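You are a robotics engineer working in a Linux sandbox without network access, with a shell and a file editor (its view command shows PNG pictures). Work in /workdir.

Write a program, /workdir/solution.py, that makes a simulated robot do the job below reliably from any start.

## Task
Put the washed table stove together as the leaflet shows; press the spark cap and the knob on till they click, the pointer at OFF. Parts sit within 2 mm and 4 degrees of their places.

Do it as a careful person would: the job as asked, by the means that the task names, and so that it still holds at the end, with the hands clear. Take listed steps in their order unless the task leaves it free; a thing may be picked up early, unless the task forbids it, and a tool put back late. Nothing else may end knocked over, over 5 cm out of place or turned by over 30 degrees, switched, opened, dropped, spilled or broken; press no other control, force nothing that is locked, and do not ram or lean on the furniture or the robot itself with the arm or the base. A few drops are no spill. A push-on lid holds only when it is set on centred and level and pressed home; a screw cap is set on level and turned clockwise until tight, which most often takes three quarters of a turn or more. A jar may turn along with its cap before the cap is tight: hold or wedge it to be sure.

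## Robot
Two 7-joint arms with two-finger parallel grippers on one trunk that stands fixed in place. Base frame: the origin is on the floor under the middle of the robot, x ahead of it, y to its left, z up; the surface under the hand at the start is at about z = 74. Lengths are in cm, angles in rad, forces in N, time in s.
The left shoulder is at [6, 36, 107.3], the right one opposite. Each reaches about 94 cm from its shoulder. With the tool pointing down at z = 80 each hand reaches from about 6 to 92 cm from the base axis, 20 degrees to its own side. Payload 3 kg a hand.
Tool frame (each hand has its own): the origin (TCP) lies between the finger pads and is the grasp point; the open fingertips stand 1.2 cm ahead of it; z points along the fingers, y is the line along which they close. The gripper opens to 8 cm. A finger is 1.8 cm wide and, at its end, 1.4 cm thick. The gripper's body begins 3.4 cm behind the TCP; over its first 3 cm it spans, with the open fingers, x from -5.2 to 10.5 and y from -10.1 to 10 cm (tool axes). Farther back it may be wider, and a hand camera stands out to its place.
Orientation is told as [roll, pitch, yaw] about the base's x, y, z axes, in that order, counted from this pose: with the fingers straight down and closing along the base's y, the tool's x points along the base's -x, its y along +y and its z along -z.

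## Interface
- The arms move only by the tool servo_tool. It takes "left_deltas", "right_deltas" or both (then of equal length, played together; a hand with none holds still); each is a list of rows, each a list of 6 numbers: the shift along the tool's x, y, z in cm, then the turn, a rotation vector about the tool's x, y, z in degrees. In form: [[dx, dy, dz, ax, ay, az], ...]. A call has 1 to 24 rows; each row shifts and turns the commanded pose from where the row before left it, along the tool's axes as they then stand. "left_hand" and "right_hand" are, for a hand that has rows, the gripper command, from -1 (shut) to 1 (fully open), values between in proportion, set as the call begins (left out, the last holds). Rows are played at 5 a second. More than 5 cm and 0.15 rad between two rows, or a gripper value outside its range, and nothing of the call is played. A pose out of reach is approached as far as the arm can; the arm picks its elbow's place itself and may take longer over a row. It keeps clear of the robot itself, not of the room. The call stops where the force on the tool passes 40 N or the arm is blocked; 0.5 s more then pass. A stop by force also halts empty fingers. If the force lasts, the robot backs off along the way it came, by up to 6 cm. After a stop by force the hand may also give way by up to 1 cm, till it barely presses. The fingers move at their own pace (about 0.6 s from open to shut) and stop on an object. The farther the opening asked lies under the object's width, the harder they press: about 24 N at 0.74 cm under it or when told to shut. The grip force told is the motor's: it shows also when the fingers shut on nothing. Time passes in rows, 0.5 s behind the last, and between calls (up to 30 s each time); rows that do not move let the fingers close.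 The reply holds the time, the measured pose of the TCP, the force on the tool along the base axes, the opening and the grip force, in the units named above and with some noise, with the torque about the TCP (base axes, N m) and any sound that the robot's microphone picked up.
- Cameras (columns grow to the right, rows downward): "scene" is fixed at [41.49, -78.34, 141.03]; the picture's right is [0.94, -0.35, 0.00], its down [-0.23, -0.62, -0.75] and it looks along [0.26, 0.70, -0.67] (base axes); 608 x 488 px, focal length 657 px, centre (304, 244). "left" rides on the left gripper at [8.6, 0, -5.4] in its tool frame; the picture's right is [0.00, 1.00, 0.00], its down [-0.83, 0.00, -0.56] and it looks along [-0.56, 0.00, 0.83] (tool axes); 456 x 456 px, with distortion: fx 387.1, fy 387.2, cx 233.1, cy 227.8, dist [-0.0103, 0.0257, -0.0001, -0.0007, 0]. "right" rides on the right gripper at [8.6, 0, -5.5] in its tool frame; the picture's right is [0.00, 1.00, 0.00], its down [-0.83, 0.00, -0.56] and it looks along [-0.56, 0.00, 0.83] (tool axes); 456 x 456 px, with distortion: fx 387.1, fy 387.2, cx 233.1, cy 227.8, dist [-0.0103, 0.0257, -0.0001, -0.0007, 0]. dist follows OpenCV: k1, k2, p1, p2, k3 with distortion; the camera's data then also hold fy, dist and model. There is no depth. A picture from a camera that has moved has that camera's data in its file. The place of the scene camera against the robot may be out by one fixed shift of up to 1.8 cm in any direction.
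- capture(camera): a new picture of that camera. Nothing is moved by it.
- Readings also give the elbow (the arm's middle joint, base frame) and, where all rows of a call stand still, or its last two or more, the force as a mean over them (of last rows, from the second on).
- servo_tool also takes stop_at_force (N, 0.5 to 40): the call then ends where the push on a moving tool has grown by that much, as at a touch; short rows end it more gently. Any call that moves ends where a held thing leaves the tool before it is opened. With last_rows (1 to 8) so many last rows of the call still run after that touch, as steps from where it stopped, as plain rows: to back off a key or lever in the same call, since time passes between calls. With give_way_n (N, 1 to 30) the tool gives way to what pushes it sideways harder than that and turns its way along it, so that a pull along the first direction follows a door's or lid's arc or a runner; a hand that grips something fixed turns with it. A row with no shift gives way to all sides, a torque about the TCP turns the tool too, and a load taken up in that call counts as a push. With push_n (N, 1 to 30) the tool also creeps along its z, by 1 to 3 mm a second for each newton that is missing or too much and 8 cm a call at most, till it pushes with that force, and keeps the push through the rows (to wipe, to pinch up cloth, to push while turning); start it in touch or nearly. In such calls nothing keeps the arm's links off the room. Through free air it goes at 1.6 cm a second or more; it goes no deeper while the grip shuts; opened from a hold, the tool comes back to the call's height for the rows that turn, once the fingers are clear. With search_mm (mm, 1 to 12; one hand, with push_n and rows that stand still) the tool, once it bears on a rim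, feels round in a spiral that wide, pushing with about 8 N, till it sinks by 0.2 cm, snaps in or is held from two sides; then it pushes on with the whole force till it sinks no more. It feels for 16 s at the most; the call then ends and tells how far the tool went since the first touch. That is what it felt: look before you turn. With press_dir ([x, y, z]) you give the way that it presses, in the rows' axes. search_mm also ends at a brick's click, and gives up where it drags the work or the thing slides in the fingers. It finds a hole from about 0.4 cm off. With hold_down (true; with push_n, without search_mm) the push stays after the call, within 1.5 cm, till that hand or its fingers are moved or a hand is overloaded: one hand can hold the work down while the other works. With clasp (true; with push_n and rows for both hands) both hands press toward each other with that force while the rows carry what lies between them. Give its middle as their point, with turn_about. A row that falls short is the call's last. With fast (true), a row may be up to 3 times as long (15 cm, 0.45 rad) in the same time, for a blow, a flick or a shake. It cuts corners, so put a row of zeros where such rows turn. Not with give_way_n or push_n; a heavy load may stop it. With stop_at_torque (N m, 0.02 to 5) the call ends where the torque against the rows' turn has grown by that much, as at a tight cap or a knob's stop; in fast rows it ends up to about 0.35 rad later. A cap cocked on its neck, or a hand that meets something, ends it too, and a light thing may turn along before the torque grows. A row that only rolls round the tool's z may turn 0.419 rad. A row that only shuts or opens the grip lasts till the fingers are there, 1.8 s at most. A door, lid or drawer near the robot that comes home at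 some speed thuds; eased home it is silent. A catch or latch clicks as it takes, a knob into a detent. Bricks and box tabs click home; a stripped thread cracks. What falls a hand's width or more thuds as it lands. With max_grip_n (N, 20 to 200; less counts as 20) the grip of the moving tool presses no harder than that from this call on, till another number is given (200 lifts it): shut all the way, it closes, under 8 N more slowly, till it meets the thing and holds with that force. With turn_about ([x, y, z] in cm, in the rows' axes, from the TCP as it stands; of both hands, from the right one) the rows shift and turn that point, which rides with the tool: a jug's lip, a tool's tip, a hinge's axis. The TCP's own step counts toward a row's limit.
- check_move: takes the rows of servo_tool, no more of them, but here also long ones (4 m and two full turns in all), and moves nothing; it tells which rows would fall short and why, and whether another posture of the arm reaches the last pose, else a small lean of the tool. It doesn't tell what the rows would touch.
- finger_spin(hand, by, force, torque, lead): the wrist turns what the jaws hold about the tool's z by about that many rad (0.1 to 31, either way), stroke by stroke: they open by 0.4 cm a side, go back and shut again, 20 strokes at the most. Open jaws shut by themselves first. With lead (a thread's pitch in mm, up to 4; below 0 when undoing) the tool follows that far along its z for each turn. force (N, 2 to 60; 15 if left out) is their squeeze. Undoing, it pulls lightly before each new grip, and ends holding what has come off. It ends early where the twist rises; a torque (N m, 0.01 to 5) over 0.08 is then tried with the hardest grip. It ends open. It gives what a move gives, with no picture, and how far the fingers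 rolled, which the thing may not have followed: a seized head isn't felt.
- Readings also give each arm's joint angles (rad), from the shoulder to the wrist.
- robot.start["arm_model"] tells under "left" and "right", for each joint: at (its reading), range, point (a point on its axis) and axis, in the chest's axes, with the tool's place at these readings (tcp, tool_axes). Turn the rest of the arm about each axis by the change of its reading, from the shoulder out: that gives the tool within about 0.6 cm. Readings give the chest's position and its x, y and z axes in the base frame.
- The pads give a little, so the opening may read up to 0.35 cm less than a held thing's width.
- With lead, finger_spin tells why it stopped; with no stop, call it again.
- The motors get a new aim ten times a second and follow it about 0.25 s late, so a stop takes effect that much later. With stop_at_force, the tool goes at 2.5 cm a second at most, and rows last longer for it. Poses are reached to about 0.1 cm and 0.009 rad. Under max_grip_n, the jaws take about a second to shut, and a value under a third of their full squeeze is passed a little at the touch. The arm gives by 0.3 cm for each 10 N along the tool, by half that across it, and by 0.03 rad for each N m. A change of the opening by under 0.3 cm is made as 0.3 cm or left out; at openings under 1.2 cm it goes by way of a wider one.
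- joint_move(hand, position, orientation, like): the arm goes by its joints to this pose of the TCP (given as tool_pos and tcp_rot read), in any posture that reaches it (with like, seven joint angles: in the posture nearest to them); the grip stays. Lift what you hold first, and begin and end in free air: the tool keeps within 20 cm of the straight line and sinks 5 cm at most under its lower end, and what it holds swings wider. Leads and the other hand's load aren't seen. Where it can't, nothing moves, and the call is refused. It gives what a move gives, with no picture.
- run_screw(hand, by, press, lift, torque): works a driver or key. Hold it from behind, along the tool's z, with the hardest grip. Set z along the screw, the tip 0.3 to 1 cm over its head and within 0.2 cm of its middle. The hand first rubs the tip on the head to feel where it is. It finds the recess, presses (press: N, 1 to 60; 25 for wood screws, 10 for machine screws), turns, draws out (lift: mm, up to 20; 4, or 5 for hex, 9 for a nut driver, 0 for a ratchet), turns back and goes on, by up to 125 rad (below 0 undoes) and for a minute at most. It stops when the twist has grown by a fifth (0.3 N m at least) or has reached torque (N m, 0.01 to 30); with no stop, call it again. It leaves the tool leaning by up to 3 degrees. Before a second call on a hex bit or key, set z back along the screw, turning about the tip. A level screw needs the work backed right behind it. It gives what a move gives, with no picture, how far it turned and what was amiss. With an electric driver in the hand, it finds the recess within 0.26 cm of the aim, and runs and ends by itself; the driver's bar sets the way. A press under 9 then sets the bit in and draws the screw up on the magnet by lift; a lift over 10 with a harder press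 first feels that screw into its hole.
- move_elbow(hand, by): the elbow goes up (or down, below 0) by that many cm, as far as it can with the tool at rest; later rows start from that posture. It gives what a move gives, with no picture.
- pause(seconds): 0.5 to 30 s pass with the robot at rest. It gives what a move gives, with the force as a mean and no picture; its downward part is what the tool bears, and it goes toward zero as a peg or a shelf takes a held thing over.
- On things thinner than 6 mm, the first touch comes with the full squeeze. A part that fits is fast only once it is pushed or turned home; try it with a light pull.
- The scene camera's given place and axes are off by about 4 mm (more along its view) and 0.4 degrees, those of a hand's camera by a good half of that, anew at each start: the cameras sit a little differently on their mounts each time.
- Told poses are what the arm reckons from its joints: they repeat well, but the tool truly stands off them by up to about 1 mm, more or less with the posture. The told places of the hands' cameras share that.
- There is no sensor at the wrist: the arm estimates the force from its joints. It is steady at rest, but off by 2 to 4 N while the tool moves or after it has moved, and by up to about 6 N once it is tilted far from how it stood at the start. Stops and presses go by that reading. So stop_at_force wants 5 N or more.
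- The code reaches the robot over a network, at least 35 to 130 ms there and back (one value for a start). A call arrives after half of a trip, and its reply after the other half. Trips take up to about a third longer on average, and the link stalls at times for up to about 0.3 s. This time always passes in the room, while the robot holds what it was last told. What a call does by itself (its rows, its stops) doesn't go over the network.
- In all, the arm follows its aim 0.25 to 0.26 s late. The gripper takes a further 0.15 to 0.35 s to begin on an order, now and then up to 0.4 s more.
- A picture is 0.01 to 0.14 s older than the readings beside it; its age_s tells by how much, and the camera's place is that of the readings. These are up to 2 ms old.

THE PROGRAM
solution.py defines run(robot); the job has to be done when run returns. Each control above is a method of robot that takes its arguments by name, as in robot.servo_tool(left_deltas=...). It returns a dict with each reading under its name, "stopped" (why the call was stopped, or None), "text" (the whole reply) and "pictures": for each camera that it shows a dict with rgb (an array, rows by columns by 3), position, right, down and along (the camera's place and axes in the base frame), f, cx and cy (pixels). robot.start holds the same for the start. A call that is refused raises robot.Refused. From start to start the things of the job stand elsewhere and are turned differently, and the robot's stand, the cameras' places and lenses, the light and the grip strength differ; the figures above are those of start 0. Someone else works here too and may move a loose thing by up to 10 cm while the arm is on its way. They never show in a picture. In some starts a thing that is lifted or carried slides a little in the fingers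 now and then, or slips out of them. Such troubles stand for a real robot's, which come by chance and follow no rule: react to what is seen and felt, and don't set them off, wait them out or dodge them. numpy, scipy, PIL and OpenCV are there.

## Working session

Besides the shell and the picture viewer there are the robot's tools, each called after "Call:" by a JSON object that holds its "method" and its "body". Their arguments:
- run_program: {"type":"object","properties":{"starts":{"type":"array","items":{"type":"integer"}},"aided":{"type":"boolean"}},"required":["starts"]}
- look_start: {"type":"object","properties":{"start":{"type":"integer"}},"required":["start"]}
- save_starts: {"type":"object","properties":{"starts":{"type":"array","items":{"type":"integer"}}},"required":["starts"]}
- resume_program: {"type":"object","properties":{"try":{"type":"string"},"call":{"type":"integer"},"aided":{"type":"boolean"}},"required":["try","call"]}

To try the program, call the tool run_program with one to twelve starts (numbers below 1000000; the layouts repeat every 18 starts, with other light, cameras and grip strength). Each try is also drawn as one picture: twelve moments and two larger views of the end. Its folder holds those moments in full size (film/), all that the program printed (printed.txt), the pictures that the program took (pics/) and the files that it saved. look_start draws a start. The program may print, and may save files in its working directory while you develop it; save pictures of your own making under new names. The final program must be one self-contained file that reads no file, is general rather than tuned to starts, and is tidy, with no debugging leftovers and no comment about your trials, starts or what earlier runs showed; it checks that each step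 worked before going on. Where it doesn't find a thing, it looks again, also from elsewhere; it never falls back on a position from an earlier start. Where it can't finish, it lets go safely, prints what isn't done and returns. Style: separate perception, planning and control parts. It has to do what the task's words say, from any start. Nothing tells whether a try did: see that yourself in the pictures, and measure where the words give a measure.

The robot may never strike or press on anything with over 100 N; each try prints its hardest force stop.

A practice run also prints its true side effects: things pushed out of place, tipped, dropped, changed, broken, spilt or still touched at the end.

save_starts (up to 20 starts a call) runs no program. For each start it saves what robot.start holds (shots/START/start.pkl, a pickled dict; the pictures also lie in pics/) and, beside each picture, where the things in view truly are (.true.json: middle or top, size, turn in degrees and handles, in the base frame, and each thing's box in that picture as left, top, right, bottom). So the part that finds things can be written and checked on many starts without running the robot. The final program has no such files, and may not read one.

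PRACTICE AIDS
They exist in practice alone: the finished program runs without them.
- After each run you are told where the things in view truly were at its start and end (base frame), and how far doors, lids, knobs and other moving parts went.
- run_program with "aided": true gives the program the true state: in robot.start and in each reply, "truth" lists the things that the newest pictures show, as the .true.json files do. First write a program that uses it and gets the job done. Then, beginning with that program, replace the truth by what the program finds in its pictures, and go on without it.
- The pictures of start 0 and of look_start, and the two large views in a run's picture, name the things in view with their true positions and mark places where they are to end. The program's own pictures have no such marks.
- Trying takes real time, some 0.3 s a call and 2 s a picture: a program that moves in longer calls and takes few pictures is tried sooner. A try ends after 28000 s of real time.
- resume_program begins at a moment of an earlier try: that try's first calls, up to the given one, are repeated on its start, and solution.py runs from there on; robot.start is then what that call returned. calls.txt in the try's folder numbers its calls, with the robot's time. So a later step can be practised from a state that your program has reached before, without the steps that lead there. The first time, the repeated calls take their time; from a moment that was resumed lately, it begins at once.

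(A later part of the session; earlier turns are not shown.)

View /workdir/dev/m1.png

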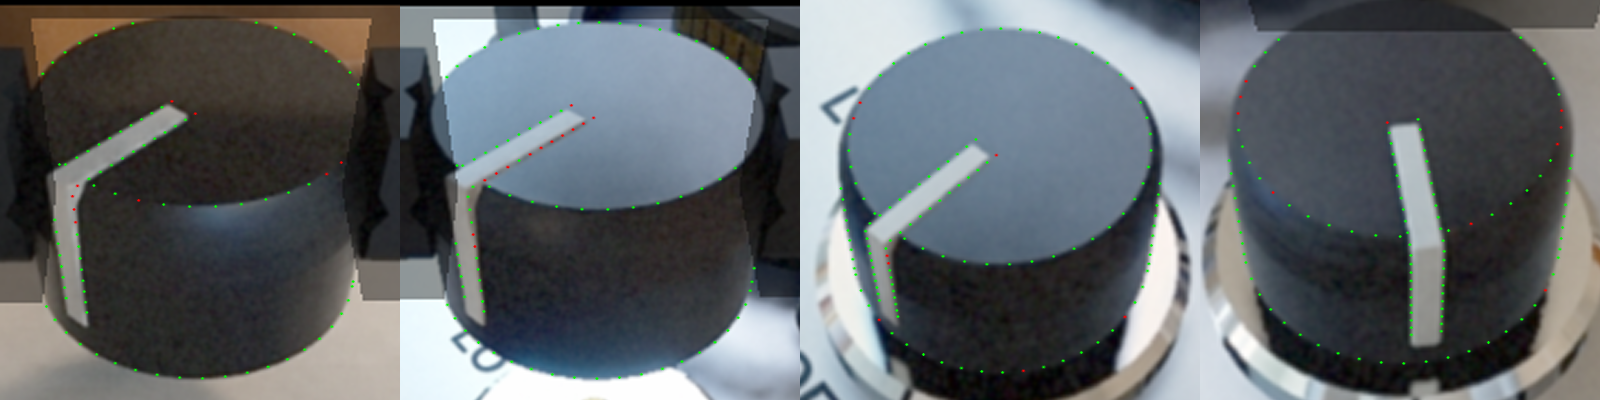

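```bash
cd /workdir && ls && wc -l src/* && cat src/a_geometry.py src/b_things.py
```

```text
dev
pics
runs
shots
solution.py
src
start0
  200 src/a_geometry.py
  139 src/b_things.py
  408 src/c_perception.py
  220 src/d_planning.py
  352 src/e_control.py
 1319 total
"""Puts the table stove together with two arms, guided by the hand cameras.

The file has four parts: shapes, perception, planning and control.
Lengths are in cm. A pose is a 4 x 4 matrix; a part's origin is the middle of its foot.
"""
import copy
import functools
import itertools
from dataclasses import dataclass

import cv2
import numpy as np
from scipy.optimize import least_squares
from scipy.spatial.transform import Rotation

# ======================================================================================
# Shapes
# ======================================================================================

UP = np.array([0.0, 0.0, 1.0])


def pose_of(position=(0, 0, 0), turn=(0, 0, 0)):
    """A pose from a position and a rotation vector or matrix."""
    pose = np.eye(4)
    turn = np.asarray(turn, float)
    pose[:3, :3] = turn if turn.ndim == 2 else cv2.Rodrigues(turn)[0]
    pose[:3, 3] = position
    return pose


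def spin(angle):
    return pose_of(turn=(0, 0, angle))


def shifted(pose, shift):
    moved = pose.copy()
    moved[:3, 3] += shift
    return moved


def raised(pose, height):
    return shifted(pose, (0, 0, height))


def nudged(pose, change):
    """The pose shifted and turned about its own origin, along its parent's axes."""
    return pose_of(pose[:3, 3] + change[:3], cv2.Rodrigues(change[3:6])[0] @ pose[:3, :3])


def inverse(pose):
    return pose_of(-pose[:3, 3] @ pose[:3, :3], pose[:3, :3].T)


def carry(pose, points):
    return np.asarray(points, float) @ pose[:3, :3].T + pose[:3, 3]


def turn_between(start, end):
    """The rotation vector, in the parent's axes, that turns one pose into the other."""
    return Rotation.from_matrix(end[:3, :3] @ start[:3, :3].T).as_rotvec()


def heading(pose):
    return np.arctan2(pose[1, 0], pose[0, 0])


def tilt_of(pose):
    return np.arccos(np.clip(pose[2, 2], -1, 1))


def wrapped(angle, period=2 * np.pi):
    return (angle + period / 2) % period - period / 2


def unit(vectors):
    return vectors / np.maximum(np.linalg.norm(vectors, axis=-1, keepdims=True), 1e-9)


def circle(radius, height, count):
    angles = np.arange(count) * 2 * np.pi / count
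    return np.stack([radius * np.cos(angles), radius * np.sin(angles), np.full(count, height)], 1)


class Shape:
    """A rigid thing made of turned pieces and boxes, with the edges that pictures show of it."""

    def __init__(self):
        self.points, self.tangents = np.zeros((0, 3)), np.zeros((0, 3))
        self.bands = np.zeros((0, 6))  # axis x, y; then radius and height at either end
        self.columns = []
        self.boxes = []

    def _add(self, points, tangents):
        self.points = np.vstack([self.points, points])
        self.tangents = np.vstack([self.tangents, tangents])

    def turned(self, profile, edges, at=(0, 0)):
        """Adds a turned piece; edges lists the profile's corners that show as circles."""
        for index in edges:
            radius, height = profile[index]
            ring = circle(radius, height, int(24 + 12 * radius))
            self._add(ring + [*at, 0], np.cross(UP, ring) / radius)
        for low, high in zip(profile, profile[1:]):
            self.bands = np.vstack([self.bands, [*at, *low, *high]])
            if high[1] - low[1] > 0.6 and abs(high[0] - low[0]) < 0.15:
                self.columns.append((*at, *low, *high))
        return self

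    def line(self, start, end, spacing=0.35):
        start, end = np.array(start, float), np.array(end, float)
        count = max(1, int(np.linalg.norm(end - start) / spacing))
        points = start + (np.arange(count)[:, None] + 0.5) / count * (end - start)
        self._add(points, np.tile(unit(end - start), (count, 1)))
        return self

    def box(self, low, high, frame=np.eye(4), edges=""):
        """Adds a box; edges names the axes along which its edges show."""
        low, high = np.minimum(low, high), np.maximum(low, high)
        self.boxes.append((inverse(frame), low, high))
        for axis in ("xyz".index(letter) for letter in edges):
            for corner in itertools.product(*zip(low, high)):
                if corner[axis] == low[axis]:
                    end = np.where(np.arange(3) == axis, high, corner)
                    self.line(carry(frame, corner), carry(frame, end))
        return self

    def joined(self, other, pose):
        """This shape together with another that stands upright at that pose."""
        both, (x, y, z) = copy.copy(self), pose[:3, 3]
        both._add(carry(pose, other.points), other.tangents @ pose[:3, :3].T)
        bands = other.bands + (0, 0, 0, z, 0, z)
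        bands[:, :2] = bands[:, :2] @ pose[:2, :2].T + (x, y)
        both.bands = np.vstack([self.bands, bands])
        both.boxes = self.boxes + [(frame @ inverse(pose), low, high) for frame, low, high in other.boxes]
        return both

    def skin(self, spacing):
        """Points all over the shape's surface."""
        def steps(start, end):
            return np.linspace(start, end, int(np.linalg.norm(end - start) / spacing) + 2)

        points = []
        for band in self.bands:
            for radius, height in steps(band[2:4], band[4:]):
                points.append(circle(radius, height, int(7 * radius / spacing) + 1) + [*band[:2], 0])
        for frame, low, high in self.boxes:
            grid = np.stack(np.meshgrid(*map(steps, low, high)), -1).reshape(-1, 3)
            points.append(carry(inverse(frame), grid[((grid == low) | (grid == high)).any(1)]))
        return np.vstack(points)

    def hides(self, points, eye):
        """Which of the points the shape hides from the eye, all in the shape's frame."""
        rays = unit(eye - points)
        hidden = np.zeros(len(points), bool)
        with np.errstate(divide="ignore", invalid="ignore"):
            if len(self.bands):
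                hidden |= self._bands_hit(points, rays)
            for frame, low, high in self.boxes:
                start, way = carry(frame, points), rays @ frame[:3, :3].T
                first, second = (low - start) / way, (high - start) / way
                enter, leave = np.minimum(first, second).max(1), np.maximum(first, second).min(1)
                hidden |= leave > np.maximum(enter, 0) + 0.03
        return hidden

    def _bands_hit(self, points, rays):
        ax, ay, r0, z0, r1, z1 = self.bands.T
        x, y, z = points[:, :1] - ax, points[:, 1:2] - ay, points[:, 2:]
        dx, dy, dz = rays[:, :1], rays[:, 1:2], rays[:, 2:]
        flat = z0 == z1
        t = (z0 - z) / dz
        radius = np.hypot(x + t * dx, y + t * dy)
        hit = flat & (t > 0.03) & ((radius - r0) * (radius - r1) < 0)
        slope = (r1 - r0) / np.where(flat, 1, z1 - z0)
        here, growth = r0 + slope * (z - z0), slope * dz
        a, b = dx ** 2 + dy ** 2 - growth ** 2, x * dx + y * dy - here * growth
        root = np.sqrt(b ** 2 - a * (x ** 2 + y ** 2 - here ** 2))
        for t in ((-b - root) / a, (-b + root) / a):
            hit |= ~flat & (t > 0.03) & ((z + t * dz - z0) * (z + t * dz - z1) < 0)
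        return hit.any(1)

    def outline(self, eye):
        """The edge points that the eye sees and their directions, in the shape's frame."""
        points, tangents = [self.points], [self.tangents]
        for x, y, r0, z0, r1, z1 in self.columns:
            towards = eye[:2] - (x, y)
            distance = np.linalg.norm(towards)
            if distance < 1.5 * r0:
                continue
            count = int((z1 - z0) / 0.2)
            share = (np.arange(count)[:, None] + 0.5) / count
            for side in (-1, 1):
                angle = np.arctan2(towards[1], towards[0]) + side * np.arccos(r0 / distance)
                ends = np.array([[x + (r + 0.002) * np.cos(angle), y + (r + 0.002) * np.sin(angle), z]
                                 for r, z in ((r0, z0), (r1, z1))])
                points.append(ends[0] + share * (ends[1] - ends[0]))
                tangents.append(np.tile(unit(ends[1] - ends[0]), (count, 1)))
        points, tangents = np.vstack(points), np.vstack(tangents)
        seen = ~self.hides(points, eye)
        return points[seen], tangents[seen]


# The stove's frame lies on its plate under the burner, with x pointing away from the controls.
TABLE = 74.0
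PLATE_HEIGHT = 5.0
SOCKETS = tuple(itertools.product((-5.5, 5.5), repeat=2))
SPINDLE = (-11.8, -5.2)
SPARK_STEM = (-12.0, 5.8)
OFF = np.pi


def stove_shape():
    shape = Shape().box((-15.7, -10.4, -PLATE_HEIGHT), (9.2, 10.4, -0.02))
    for place in SOCKETS:
        shape.turned([(0.9, 0), (0.9, 0.48), (0.7, 0.48), (0.55, 0.33), (0.55, 0)], [0, 1, 3, 4], place)
    shape.turned([(2.3, 0), (2.3, 1.04), (2.15, 1.2), (1.79, 1.2), (1.64, 1.04), (1.64, 0)], range(6))
    shape.turned([(0.8, 0), (0.8, 0.54), (0.64, 0.7), (0.28, 0.7), (0.28, 1.93), (0.2, 2.0), (0, 2.0)],
                 [0, 1, 2, 3, 5], SPINDLE)
    return shape.turned([(0.4, 0), (0.4, 1.1), (0.31, 1.2), (0, 1.2)], [0, 1, 2], SPARK_STEM)


def support_shape():
    shape = Shape().turned([(7.39, 1.9), (8.18, 1.9), (8.18, 2.7), (7.39, 2.7), (7.39, 1.9)], range(4))
    for quarter in range(4):
        arm = spin(np.pi / 4 + quarter * np.pi / 2)
        shape.box((3.0, -0.3, 5.1), (8.2, 0.3, 6.08), arm, "xyz")
        shape.box((7.37, -0.31, 2.7), (8.2, 0.31, 5.1), arm, "z")
        shape.turned([(0.3, 0), (0.4, 0.1), (0.4, 1.9)], [], carry(arm, (7.78, 0, 0))[:2])
    return shape


def leaflet_shape():
    """A card that leans back over its flat base; its frame lies under the middle of its front edge."""
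    sheet = pose_of(turn=(0, 0.288, 0))
    shape = Shape().box((0, -21, 0), (12.9, 21, 0.2)).box((0.02, -21, 0), (0.22, 21, 30.6), sheet)
    for side in (-21, -20, -10, 0, 10, 20, 21):
        shape.line(*carry(sheet, [(0, side, 0.65), (0, side, 27.45)]), spacing=1.0)
    for height in (0.65, 10.1, 18.8, 27.45):
        shape.line(*carry(sheet, [(0, -20, height), (0, 20, height)]), spacing=1.0)
    return shape


STOVE = stove_shape()
LEAFLET = leaflet_shape()


@dataclass(frozen=True)
class Grip:
    """How a part is taken. Parts wider than the jaws are held from inside, by spreading."""
    tip: float           # height of the fingertips over the part's foot
    ready: float         # the opening before it is taken
    width: float         # the opening that reads while it is held
    free: float          # the opening that lets it go
    offset: float = 0.0  # distance of the grasp from the part's axis, along the closing line
    leans: bool = True   # whether the part keeps its attitude in a leaning hand

    @property
    def inside(self):
        return self.ready < self.width

    @property
    def hold(self):
        return self.width + 1.7 if self.inside else 0.0


@dataclass(frozen=True, eq=False)
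class Part:
    name: str
    shape: Shape
    radius: float
    height: float
    colour: str
    face: tuple          # radius and height of a circle on its top face
    rims: tuple          # radii and heights of the circles by which it is found
    grip: Grip
    seat: tuple          # the place of its foot in the stove's frame
    entry: float         # how far over its seat it meets what takes it
    fall: float = 0.0    # how far over its seat the fingers have to let it go
    period: float = 0.0  # the turn after which it looks the same; 0 if it is round
    clicks: bool = False


DISH = Part(
    "spill dish",
    Shape().turned([(2.38, 0), (6.58, 0), (6.58, 1.37), (6.28, 1.37), (6.28, 0.25), (2.38, 0.25), (2.38, 0)],
                   range(6)),
    6.6, 1.37, "blue", (4.3, 0.25), ((6.58, 1.37), (6.58, 0), (2.38, 0.25)),
    Grip(tip=0.6, ready=2.4, width=0.23, free=1.5, offset=6.43, leans=False), (0, 0, 0), 1.2)
BODY = Part(
    "burner body",
    Shape().turned([(1.56, 0), (1.56, 1.1), (4.18, 1.1), (4.18, 1.62), (2.69, 1.62), (2.69, 1.92), (2.54, 2.07),
                    (2.35, 2.07), (2.35, 1.62), (1.3, 1.62), (1.3, 2.92), (0.97, 2.92), (0.85, 2.8), (0.85, 0)],
                   range(2, 13)),
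    4.2, 2.92, "grey", (3.4, 1.62), ((4.18, 1.62), (2.6, 2.0), (1.3, 2.92), (0.85, 2.85)),
    Grip(tip=2.2, ready=4.5, width=2.5, free=3.6), (0, 0, 0.1), 1.1)
SMALL_CROWN = Part(
    "small crown",
    Shape().turned([(0.65, 0), (0.77, 0.12), (0.77, 1.0), (1.65, 1.0), (1.65, 2.0), (0.97, 2.0), (0.87, 1.9),
                    (0.87, 1.1), (0, 1.1)], range(3, 8)),
    1.65, 2.0, "brass", (1.3, 2.0), ((1.65, 2.0), (1.65, 1.0), (0.9, 1.95)),
    Grip(tip=0.85, ready=5.4, width=3.22, free=4.4), (0, 0, 2.0), 1.0)
DISC = Part(
    "flame disc",
    Shape().turned([(0.8, 0), (0.8, 0.63), (1.89, 0.63), (1.89, 1.11), (1.0, 1.19), (0, 1.22)], [2, 3]),
    1.9, 1.22, "black", (1.1, 1.2), ((1.89, 1.11), (1.89, 0.63)),
    Grip(tip=0.3, ready=5.8, width=3.69, free=4.9), (0, 0, 3.4), 0.6)
LARGE_CROWN = Part(
    "large crown",
    Shape().turned([(2.78, 0), (4.18, 0), (4.18, 1.5), (2.88, 1.5), (2.78, 1.4), (2.78, 0)], range(5)),
    4.2, 1.5, "brass", (3.5, 1.5), ((4.18, 1.5), (4.18, 0), (2.82, 1.45)),
    Grip(tip=1.0, ready=1.3, width=2.73, free=1.9, leans=False), (0, 0, 1.7), 0.0, fall=2.05)
RING = Part(
    "flame ring",
    Shape().turned([(2.38, 0), (2.7, 0), (2.7, 0.63), (4.4, 0.63), (4.4, 0.97), (4.25, 1.12), (2.38, 1.12),
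                    (2.38, 0)], [0, 3, 4, 5, 6]),
    4.4, 1.12, "black", (3.3, 1.12), ((4.4, 0.97), (4.4, 0.63), (2.38, 1.12)),
    Grip(tip=0.7, ready=0.7, width=1.78, free=0.9, leans=False), (0, 0, 2.58), 0.0, fall=1.45)
SUPPORT = Part(
    "pan support", support_shape(),
    8.2, 6.08, "black", (7.8, 2.7), ((7.39, 2.7), (8.18, 2.7), (8.18, 1.9), (7.39, 1.9)),
    Grip(tip=4.9, ready=2.0, width=3.38, free=2.2), (0, 0, 0), 0.5, period=np.pi / 2)
BEZEL = Part(
    "bezel",
    Shape().turned([(0.87, 0), (2.6, 0), (2.6, 0.43), (2.4, 0.63), (0.87, 0.63), (0.87, 0)], range(5)),
    2.6, 0.63, "chrome", (1.6, 0.63), ((2.6, 0.43), (2.6, 0), (2.4, 0.63), (0.87, 0.63)),
    Grip(tip=0.14, ready=7.0, width=5.04, free=6.3), (*SPINDLE, 0), 0.7)
CAP = Part(
    "spark cap",
    Shape().turned([(1.1, 0), (1.1, 1.4), (0.9, 1.6), (0, 1.6)], range(3)),
    1.1, 1.6, "red", (0.5, 1.6), ((1.1, 1.4), (1.1, 0)),
    Grip(tip=0.6, ready=4.4, width=2.11, free=3.4), (*SPARK_STEM, 0.3), 0.9, clicks=True)
KNOB = Part(
    "knob",
    Shape().turned([(2.0, 0), (1.87, 2.05), (1.79, 2.13), (0, 2.13)], [0, 1]),
    2.0, 2.13, "black", (1.2, 2.13), ((1.87, 2.05), (2.0, 0)),
    Grip(tip=0.7, ready=6.0, width=3.9, free=5.1), (*SPINDLE, 0.8), 1.2, period=2 * np.pi, clicks=True)

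LEAFLET_ORDER = (DISH, BODY, SMALL_CROWN, DISC, LARGE_CROWN, RING, SUPPORT, BEZEL, CAP, KNOB)
RESTS_ON = {SMALL_CROWN: BODY, DISC: SMALL_CROWN, LARGE_CROWN: BODY, RING: LARGE_CROWN}
```

```bash
cd /workdir && cat src/c_perception.py
```

```text
# ======================================================================================
# Perception
# ======================================================================================

# How far a fit may stray from its first guess: three shifts, then three turns.
SLIDING = np.array([0.5, 0.5, 0, 0, 0, 0.1])
LOOSE = np.array([0.5, 0.5, 0.5, 0.1, 0.1, 0.1])
BORNE_OUT = 0.4


def camera_pose(data):
    left, _, right = np.linalg.svd(np.array([data["right"], data["down"], data["along"]], float).T)
    return pose_of(data["position"], left @ right)


def sample(image, pixels):
    """The image's values at pixel positions of any array shape."""
    flat = np.asarray(pixels, np.float32).reshape(-1, 2)
    rows = np.vstack([flat, np.zeros((-len(flat) % 512, 2), np.float32)]).reshape(-1, 512, 2)
    values = cv2.remap(image, rows, None, cv2.INTER_LINEAR, borderMode=cv2.BORDER_CONSTANT)
    return values.reshape(-1, *image.shape[2:])[:len(flat)].reshape(*pixels.shape[:-1], *image.shape[2:])


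def edge_field(tones, faint):
    """For each pixel, the doubled angle of the edge through it, as a vector no longer than 1."""
    gx, gy = (cv2.Scharr(tones, -1, *order, scale=1 / 16) for order in ((1, 0), (0, 1)))
    xx, yy, xy = (gx * gx).sum(2), (gy * gy).sum(2), (gx * gy).sum(2)
    return np.dstack([xx - yy, 2 * xy]) / (xx + yy + faint ** 2)[..., None]


class Picture:
    """A hand camera's picture, with the pose of the hand that took it."""

    def __init__(self, data, tool, opening, mount_error):
        self.lens = np.array([[data["f"], 0, data["cx"]], [0, data.get("fy", data["f"]), data["cy"]]])
        self.distortion = data.get("dist", np.zeros(5))
        self.tool, self.told = tool, camera_pose(data)
        self.camera = self.told @ mount_error
        self.tones = cv2.GaussianBlur(np.log(data["rgb"].astype(np.float32) + 25), (0, 0), 0.7)
        self.open_view = self._beside_fingers(opening)
        self.field = edge_field(self.tones, 0.08) * self.open_view[..., None]

    def _beside_fingers(self, opening):
        mask = np.zeros(self.tones.shape[:2], np.float32)
        mask[4:-4, 4:-4] = 1
        for side in (-1, 1):
            for levels in (((1.3, 0, 1.45), (-0.9, 0, 1.7)), ((-0.9, 0, 1.7), (-3.0, 0.8, 2.7))):
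                corners = [(x, side * (opening / 2 + y), z) for z, *span in levels for y in span for x in (-1, 1)]
                hull = cv2.convexHull(self.project(carry(self.tool, corners)).astype(np.int32))
                cv2.fillConvexPoly(mask, hull, 0)
        return cv2.erode(mask, np.ones((5, 5), np.uint8))

    def within(self, frame):
        """The same picture with its poses told in another frame."""
        view = copy.copy(self)
        view.camera, view.tool = inverse(frame) @ self.camera, inverse(frame) @ self.tool
        return view

    @property
    def eye(self):
        return self.camera[:3, 3]

    def project(self, points, camera=None):
        local = carry(inverse(self.camera if camera is None else camera), points)
        depth = np.maximum(local[..., 2], 1e-3)
        x, y = np.clip(local[..., 0] / depth, -3, 3), np.clip(local[..., 1] / depth, -3, 3)
        k1, k2, p1, p2, k3 = self.distortion
        r2 = x * x + y * y
        radial = 1 + r2 * (k1 + r2 * (k2 + r2 * k3))
        return np.stack([x * radial + 2 * p1 * x * y + p2 * (r2 + 2 * x * x),
                         y * radial + 2 * p2 * x * y + p1 * (r2 + 2 * y * y), np.ones_like(x)], -1) @ self.lens.T

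    def normals(self, points, tangents):
        """Where edge points show, and the direction across the edge there."""
        pixels = self.project(points)
        along = unit(self.project(points + 0.01 * tangents) - pixels)
        return pixels, along[..., ::-1] * (1, -1)

    def shows(self, points, others=()):
        """Which of the points are in view and hidden neither by the fingers nor by the others."""
        seen = sample(self.open_view, self.project(points)) > 0.99
        for shape, pose in others:
            if seen.any():
                seen[seen] = ~shape.hides(carry(inverse(pose), points[seen]), carry(inverse(pose), self.eye))
        return seen

    def outline(self, shape, pose, others=()):
        """The shape's edge points in view and their directions, in the shape's frame."""
        points, tangents = shape.outline(carry(inverse(pose), self.eye))
        seen = self.shows(carry(pose, points), others)
        return points[seen], tangents[seen]

    def nearest_edges(self, pixels, normals, reach):
        """For each pixel, how far along its normal an edge lies, and how clear that edge is."""
        steps = np.arange(-reach - 1, reach + 1.01, 0.5)
        along = normals[:, ::-1] * (1, -1)
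        profile = sum(sample(self.tones, (pixels + aside * along)[:, None] + steps[:, None] * normals[:, None])
                      for aside in (-1, 0, 1)) / 3
        slope = np.linalg.norm(profile[:, 2:] - profile[:, :-2], axis=-1)
        before, middle, after, steps = slope[:, :-2], slope[:, 1:-1], slope[:, 2:], steps[2:-2]
        merit = (middle >= before) * (middle > after) * np.sqrt(middle) * np.exp(-1.4 * (steps / reach) ** 2)
        best = np.arange(len(pixels)), merit.argmax(1)
        bend = np.minimum(before[best] - 2 * middle[best] + after[best], -1e-6)
        offsets = steps[best[1]] + np.clip(0.25 * (before[best] - after[best]) / bend, -0.25, 0.25)
        return offsets, np.clip((middle[best] - 0.025) / 0.075, 0, 1) * (merit[best] > 0)


@dataclass
class Fit:
    pose: np.ndarray
    backing: float  # the share of the shape's edges in view that the pictures bear out
    count: int      # how many edge points were in view


def agreement(shape, poses, pictures, others=()):
    """How well the pictures' edges run along the shape's at each pose; the first decides what is in view."""
    poses, total, count = np.array(poses), 0, 0
    turns = poses[:, :3, :3].transpose(0, 2, 1)
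    for picture in pictures:
        points, tangents = picture.outline(shape, poses[0], others)
        if len(points):
            pixels, normals = picture.normals(points @ turns + poses[:, None, :3, 3], tangents @ turns)
            field, nx, ny = sample(picture.field, pixels), normals[..., 0], normals[..., 1]
            total = total + (field[..., 0] * (nx * nx - ny * ny) + field[..., 1] * 2 * nx * ny).sum(1)
            count += len(points)
    return total / count if count else np.zeros(len(poses))


def edge_matches(shape, pose, pictures, others, reach):
    """Yields, picture by picture, edge points of the shape and the picture's edges nearest to them."""
    for picture in pictures:
        points, tangents = picture.outline(shape, pose, others)
        if len(points):
            pixels, normals = picture.normals(carry(pose, points), tangents @ pose[:3, :3].T)
            yield (picture, points, pixels, normals, *picture.nearest_edges(pixels, normals, reach))


def judge(shape, pose, pictures, others=()):
    votes = [np.zeros(0)]
    for picture, _, pixels, normals, offsets, clarity in edge_matches(shape, pose, pictures, others, 3):
        field = unit(sample(picture.field, pixels + offsets[:, None] * normals))
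        aligned = field[:, 0] * (normals[:, 0] ** 2 - normals[:, 1] ** 2) + field[:, 1] * 2 * normals.prod(1)
        votes.append(np.sqrt(clarity) * np.clip(2 * aligned - 0.8, 0, 1) / (1 + offsets ** 4))
    votes = np.concatenate(votes)
    return Fit(pose, votes.sum() / max(len(votes), 20), len(votes))


def fit(shape, guess, pictures, freedom, others=(), reaches=(4, 3, 2, 1.5), mount_freedom=np.zeros(6)):
    """Moves the shape onto the pictures' edges. With mount_freedom, the pictures' cameras move too."""
    spread = np.concatenate([freedom, mount_freedom])
    free, state = np.flatnonzero(spread), np.zeros(12)
    cameras = {picture: picture.camera for picture in pictures}

    def misses(trial):
        pose, mount = nudged(guess, trial[:6]), pose_of(trial[6:9], trial[9:])
        gaps = [((picture.project(carry(pose, points), cameras[picture] @ mount) - pixels) * normals).sum(1) - offsets
                for picture, points, pixels, normals, offsets, _ in matches]
        return np.concatenate(gaps)

    for reach in reaches:
        matches = list(edge_matches(shape, nudged(guess, state[:6]), pictures, others, reach))
        if not matches:
            break
        clarity = np.concatenate([match[-1] for match in matches])
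        for _ in range(2):
            gaps = misses(state)
            slopes = np.stack([(misses(state + 1e-5 * np.eye(12)[i]) - gaps) / 1e-5 for i in free], 1)
            weighted = slopes.T * clarity / (1 + (gaps / (0.3 * reach)) ** 2)
            stiffness = 1 / spread[free] ** 2
            state[free] -= np.linalg.solve(weighted @ slopes + np.diag(stiffness),
                                           weighted @ gaps + stiffness * state[free])
        for picture in pictures:
            picture.camera = cameras[picture] @ pose_of(state[6:9], state[9:])
    return judge(shape, nudged(guess, state[:6]), pictures, others)


def offsets_within(*spans):
    """A grid of pose changes, the null change first; each span is a half range and a step, or None."""
    axes = [np.arange(-span[0], span[0] + 1e-6, span[1]) if span else [0] for span in spans]
    return np.array([[0] * 6, *itertools.product(*axes, *[[0]] * (6 - len(spans)))], float)


def locate(shape, guess, pictures, changes, freedom, others=(), tries=3):
    """The best fit among those begun at the guess and at the most promising changes of it."""
    poses = [nudged(guess, change) for change in changes]
    scores, fits = agreement(shape, poses, pictures, others), []
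    best = 0
    for _ in range(tries):
        fits.append(fit(shape, poses[best], pictures, freedom, others))
        near = np.linalg.norm((changes - changes[best]) * (1, 1, 1, 5, 5, 5), axis=1) < 0.25
        scores[near] = -1
        best = scores.argmax()
    return max(fits, key=lambda found: found.backing)


def calibrate(pictures, guess):
    """The stove's fit and the error in the camera's told place on the hand, from several views."""
    spread = np.array([0.5, 0.5, 0.25, 0.002, 0.002, 0.03, 0.25, 0.25, 0.25, 0.008, 0.008, 0.008])
    marks = np.array([(*place, 0.5) for place in (*SOCKETS, SPINDLE, SPARK_STEM, (0, 0))])
    sightings = []
    for picture in pictures:
        seen = locate(STOVE, guess, [picture], offsets_within((1.2, 0.1), (1.2, 0.1)), LOOSE * (1, 1, 1, 0.1, 0.1, 0.3))
        shown = picture.shows(carry(seen.pose, marks))
        sightings.append((picture, marks[shown], picture.project(carry(seen.pose, marks[shown]))))

    def misses(state):
        pose, mount = nudged(guess, state[:6]), pose_of(state[6:9], state[9:])
        gaps = [picture.project(carry(pose, points), picture.camera @ mount) - pixels
                for picture, points, pixels in sightings]
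        return np.concatenate([np.concatenate(gaps).ravel(), state / spread])

    state = least_squares(misses, np.zeros(12), loss="soft_l1", x_scale=spread).x
    for picture in pictures:
        picture.camera = picture.camera @ pose_of(state[6:9], state[9:])
    found = fit(STOVE, nudged(guess, state[:6]), pictures, spread[:6], (), (3, 2, 1.5, 1.5), spread[6:])
    return found, inverse(pictures[0].told) @ pictures[0].camera


class Plan:
    """A picture seen from straight above, in which level circles are searched."""
    CELL = 0.125

    def __init__(self, picture, low, high):
        self.picture, self.low, self.fields = picture, np.asarray(low, float), {}
        axes = [np.arange(start, end, self.CELL) for start, end in zip(low, high)]
        self.grid = np.stack(np.meshgrid(*axes), -1)

    def circle_scores(self, radius, height):
        """For each cell, how well a circle about it at that height is borne out."""
        level = round(height * 4) / 4
        if level not in self.fields:
            pixels = self.picture.project(np.dstack([self.grid, np.full(self.grid.shape[:2], level)]))
            seen = cv2.erode(sample(self.picture.open_view, pixels), np.ones((3, 3), np.uint8))
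            self.fields[level] = edge_field(sample(self.picture.tones, pixels), 0.06) * seen[..., None]
        size = int(radius / self.CELL) + 3
        y, x = np.mgrid[-size:size + 1, -size:size + 1]
        ring = np.exp(-0.5 * ((np.hypot(x, y) - radius / self.CELL) / 0.8) ** 2)
        kernels = ring / ring.sum() * np.array([np.cos(2 * np.arctan2(y, x)), np.sin(2 * np.arctan2(y, x))])
        return sum(cv2.filter2D(self.fields[level][..., i], -1, kernels[i], borderType=cv2.BORDER_CONSTANT)
                   for i in range(2))

    def peaks(self, scores, count, least):
        """The places and scores of the highest local maxima."""
        rows, columns = np.nonzero((scores >= cv2.dilate(scores, np.ones((9, 9), np.uint8))) & (scores > least))
        order = np.argsort(-scores[rows, columns])[:count]
        return [(self.grid[rows[i], columns[i]], scores[rows[i], columns[i]]) for i in order]


def ground_in_view(picture, height, distance=62):
    """The corners of the level area that the picture shows from near enough."""
    across = np.linspace(-0.6, 0.6, 9)
    rays = unit(np.array([(u, v, 1) for u in across for v in across])) @ picture.camera[:3, :3].T
    lengths = np.minimum((picture.eye[2] - height) / np.maximum(-rays[:, 2], 1e-3), distance)
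    ends = picture.eye[:2] + rays[:, :2] * lengths[:, None]
    return ends.min(0) - 1, ends.max(0) + 1


def find_stove(pictures, plate):
    """The stove, known by the square of its sockets; its controls face the robot."""
    guesses = []
    for picture in pictures:
        plan = Plan(picture, *ground_in_view(picture, plate))
        sockets = plan.circle_scores(0.9, plate + 0.25) + plan.circle_scores(0.55, plate + 0.25)
        places = [place for place, _ in plan.peaks(sockets, 14, 0.5)]
        for first, second in itertools.permutations(places, 2):
            side = second - first
            if abs(np.linalg.norm(side) - 11) < 0.6:
                middle = (first + second + side[::-1] * (-1, 1)) / 2
                guesses.append(pose_of((*middle, plate), (0, 0, wrapped(np.arctan2(side[1], side[0]), np.pi / 2))))
    guesses.sort(key=lambda guess: -agreement(STOVE, [guess], pictures)[0])
    fits = [fit(STOVE, guess, [picture], SLIDING + (0, 0, 0.5, 0, 0, 0))
            for guess in guesses[:6] for picture in pictures]
    return max(fits, key=lambda found: found.backing * min(found.count, 250), default=None)


def find_leaflet(pictures, stove):
    """The leaflet, known by the lines between its panels; it stands behind the stove."""
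    guess = stove @ pose_of((16, 0, -PLATE_HEIGHT))
    changes = offsets_within((7, 0.35), (21, 0.35))
    for _ in range(2):
        poses = [nudged(guess, change) for change in changes]
        guess = poses[agreement(LEAFLET, poses, pictures).argmax()]
        changes = offsets_within((0.9, 0.15), (0.6, 0.15), None, None, None, (0.09, 0.01))
    return judge(LEAFLET, guess, pictures)


def colour_fits(part, pose, picture):
    """Whether the part's top face has its colour, compared with what lies around it."""
    def tone(radius, height):
        points = carry(pose, circle(radius, height, 32))
        seen = picture.shows(points)
        values = sample(picture.tones, picture.project(points[seen])) if seen.sum() > 5 else np.zeros((1, 3))
        return np.median(values, axis=0), np.percentile(values, 75, axis=0)

    red, green, blue = face = tone(*part.face)[0]
    darker = (tone(part.radius + 1.2, 0)[1] - face).mean()
    colour = ("red" if red - green > 0.55 and green - blue < 0.3 else
              "brass" if red - blue > 0.5 else
              "blue" if blue - red > 0.35 else "plain")
    if part.colour == "black":
        return colour in ("plain", "blue") and darker > 0.25
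    return colour == part.colour or part.colour == "chrome" or (part.colour == "grey" and colour != "brass")


def pointer_of(pose, picture):
    """The knob's pose turned so that its x axis runs along the white pointer, and the pointer's contrast."""
    angles = np.radians(np.arange(0, 360, 0.5))
    spokes = np.stack([circle(radius, KNOB.height, len(angles)) for radius in np.linspace(0.8, 1.65, 8)])
    light = sample(picture.tones.mean(2), picture.project(carry(pose, spokes))).mean(0)
    stripe = light - np.maximum(np.roll(light, 40), np.roll(light, -40))
    peak = np.convolve(np.tile(stripe, 3), np.hanning(25), "same")[720:1440].argmax()
    near = (peak + np.arange(-30, 31)) % 720
    weights = np.maximum(light[near] - (light[peak] - 0.6 * max(stripe[peak], 0.01)), 0)
    angle = angles[peak] + np.radians(0.5) * (np.arange(-30, 31) @ weights) / weights.sum()
    return pose @ spin(angle), stripe[peak]


def part_freedom(part, freedom):
    return freedom * (1, 1, 1, 1, 1, part is SUPPORT)


def identify(part, place, picture, others):
    """The fit of the part standing about there, or None if the picture shows something else."""
    guess = pose_of(place)
    if not colour_fits(part, guess, picture):
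        return None
    if part is SUPPORT:
        poses = [guess @ spin(angle) for angle in np.arange(0, part.period, 0.025)]
        guess = poses[agreement(part.shape, poses, [picture], others).argmax()]
    found = fit(part.shape, guess, [picture], part_freedom(part, SLIDING), others, (3, 2, 1.5))
    if part in (KNOB, DISC):
        as_knob = found if part is KNOB else fit(KNOB.shape, guess, [picture], part_freedom(KNOB, SLIDING))
        pointed, contrast = pointer_of(as_knob.pose, picture)
        if (contrast > 0.25) != (part is KNOB):
            return None
        if part is KNOB:
            found.pose = pointed
    return found


def overlap(part, pose, other, other_pose):
    return np.linalg.norm(pose[:2, 3] - other_pose[:2, 3]) < part.radius + other.radius - 1


def find_parts(parts, pictures, floor, others, known):
    """The poses of those parts that stand on a level floor, clear of the known ones."""
    claims = []
    for picture in pictures:
        plan = Plan(picture, *ground_in_view(picture, floor))
        for part in parts:
            scores = np.mean([plan.circle_scores(radius, floor + height) for radius, height in part.rims], axis=0)
            for place, _ in plan.peaks(scores, 6, 0.17):
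                rim = circle(part.radius, floor + part.height / 2, 24) + (*place, 0)
                found = picture.shows(rim, others).mean() > 0.6 and identify(part, (*place, floor), picture, others)
                if found and found.backing > BORNE_OUT:
                    claims.append((part, found))
    # The plainest shapes also match pieces of the others, so they choose last.
    claims.sort(key=lambda claim: (claim[0] is BEZEL, claim[0] is DISC, -claim[1].backing))
    poses = {}
    for part, found in claims:
        if part not in poses and not any(overlap(part, found.pose, *taken) for taken in {**known, **poses}.items()):
            poses[part] = found.pose
    return poses


def sight_standing(part, guess, picture, others):
    """The part's pose in a near picture, if it stands within a finger's width of the guess."""
    turns = (0.06, 0.02) if part is SUPPORT else None
    changes = offsets_within((1.2, 0.15), (1.2, 0.15), None, None, None, turns)
    found = locate(part.shape, guess, [picture], changes, part_freedom(part, SLIDING + (0, 0, 0.04, 0, 0, 0)), others)
    note("standing", part.name, found.pose[:3, 3], found.backing, found.count)
    if found.backing < BORNE_OUT or not colour_fits(part, found.pose, picture):
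        return None
    return pointer_of(found.pose, picture)[0] if part is KNOB else found.pose


def sight_held(part, guess, picture):
    """The held part's pose in the tool's frame, or None if the picture does not show it there."""
    view = picture.within(picture.tool)
    found = fit(part.shape, guess, [view], np.array([0.1, 0.06, 0.03, 0.015, 0.02, 0.01 * (part is SUPPORT)]))
    changes = offsets_within((0.9, 0.15), None, (0.75, 0.15), None, (0.3, 0.06))
    slid = locate(part.shape, guess, [view], changes, part_freedom(part, LOOSE * (1, 0.2, 1, 0.5, 1, 0.3)))
    note("held", part.name, found.pose[:3, 3], turn_between(guess, found.pose), found.backing, found.count,
         "slid", slid.pose[:3, 3], turn_between(guess, slid.pose), slid.backing)
    if slid.backing > found.backing + 0.07:
        found = slid
    if found.backing < 0.3:
        return None
    return pointer_of(found.pose, view)[0] if part is KNOB else found.pose


def sight_seated(part, view, others):
    """The part's pose in the stove's frame, if it lies on or close to its seat."""
    seat = pose_of(part.seat)
    turns = (0.06, 0.02) if part is SUPPORT else None
    found = locate(part.shape, seat, [view], offsets_within((0.3, 0.1), (0.3, 0.1), None, None, None, turns),
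                   part_freedom(part, np.array([0.2, 0.2, 0.01, 0.002, 0.002, 0.03])), others, tries=2)
    changes = offsets_within((1.0, 0.2), (1.0, 0.2), (0.6, 0.2), (0.09, 0.09), (0.09, 0.09)) + (0, 0, 0.5, 0, 0, 0)
    perched = locate(part.shape, seat, [view], changes, part_freedom(part, LOOSE), others, tries=4)
    note("seated", part.name, found.pose[:3, 3] - part.seat, found.backing, found.count,
         "perched", perched.pose[:3, 3] - part.seat, tilt_of(perched.pose), perched.backing)
    if perched.backing > found.backing + 0.07:
        found = perched
    if found.backing < 0.3:
        return None
    return pointer_of(found.pose, view)[0] if part is KNOB else found.pose
```

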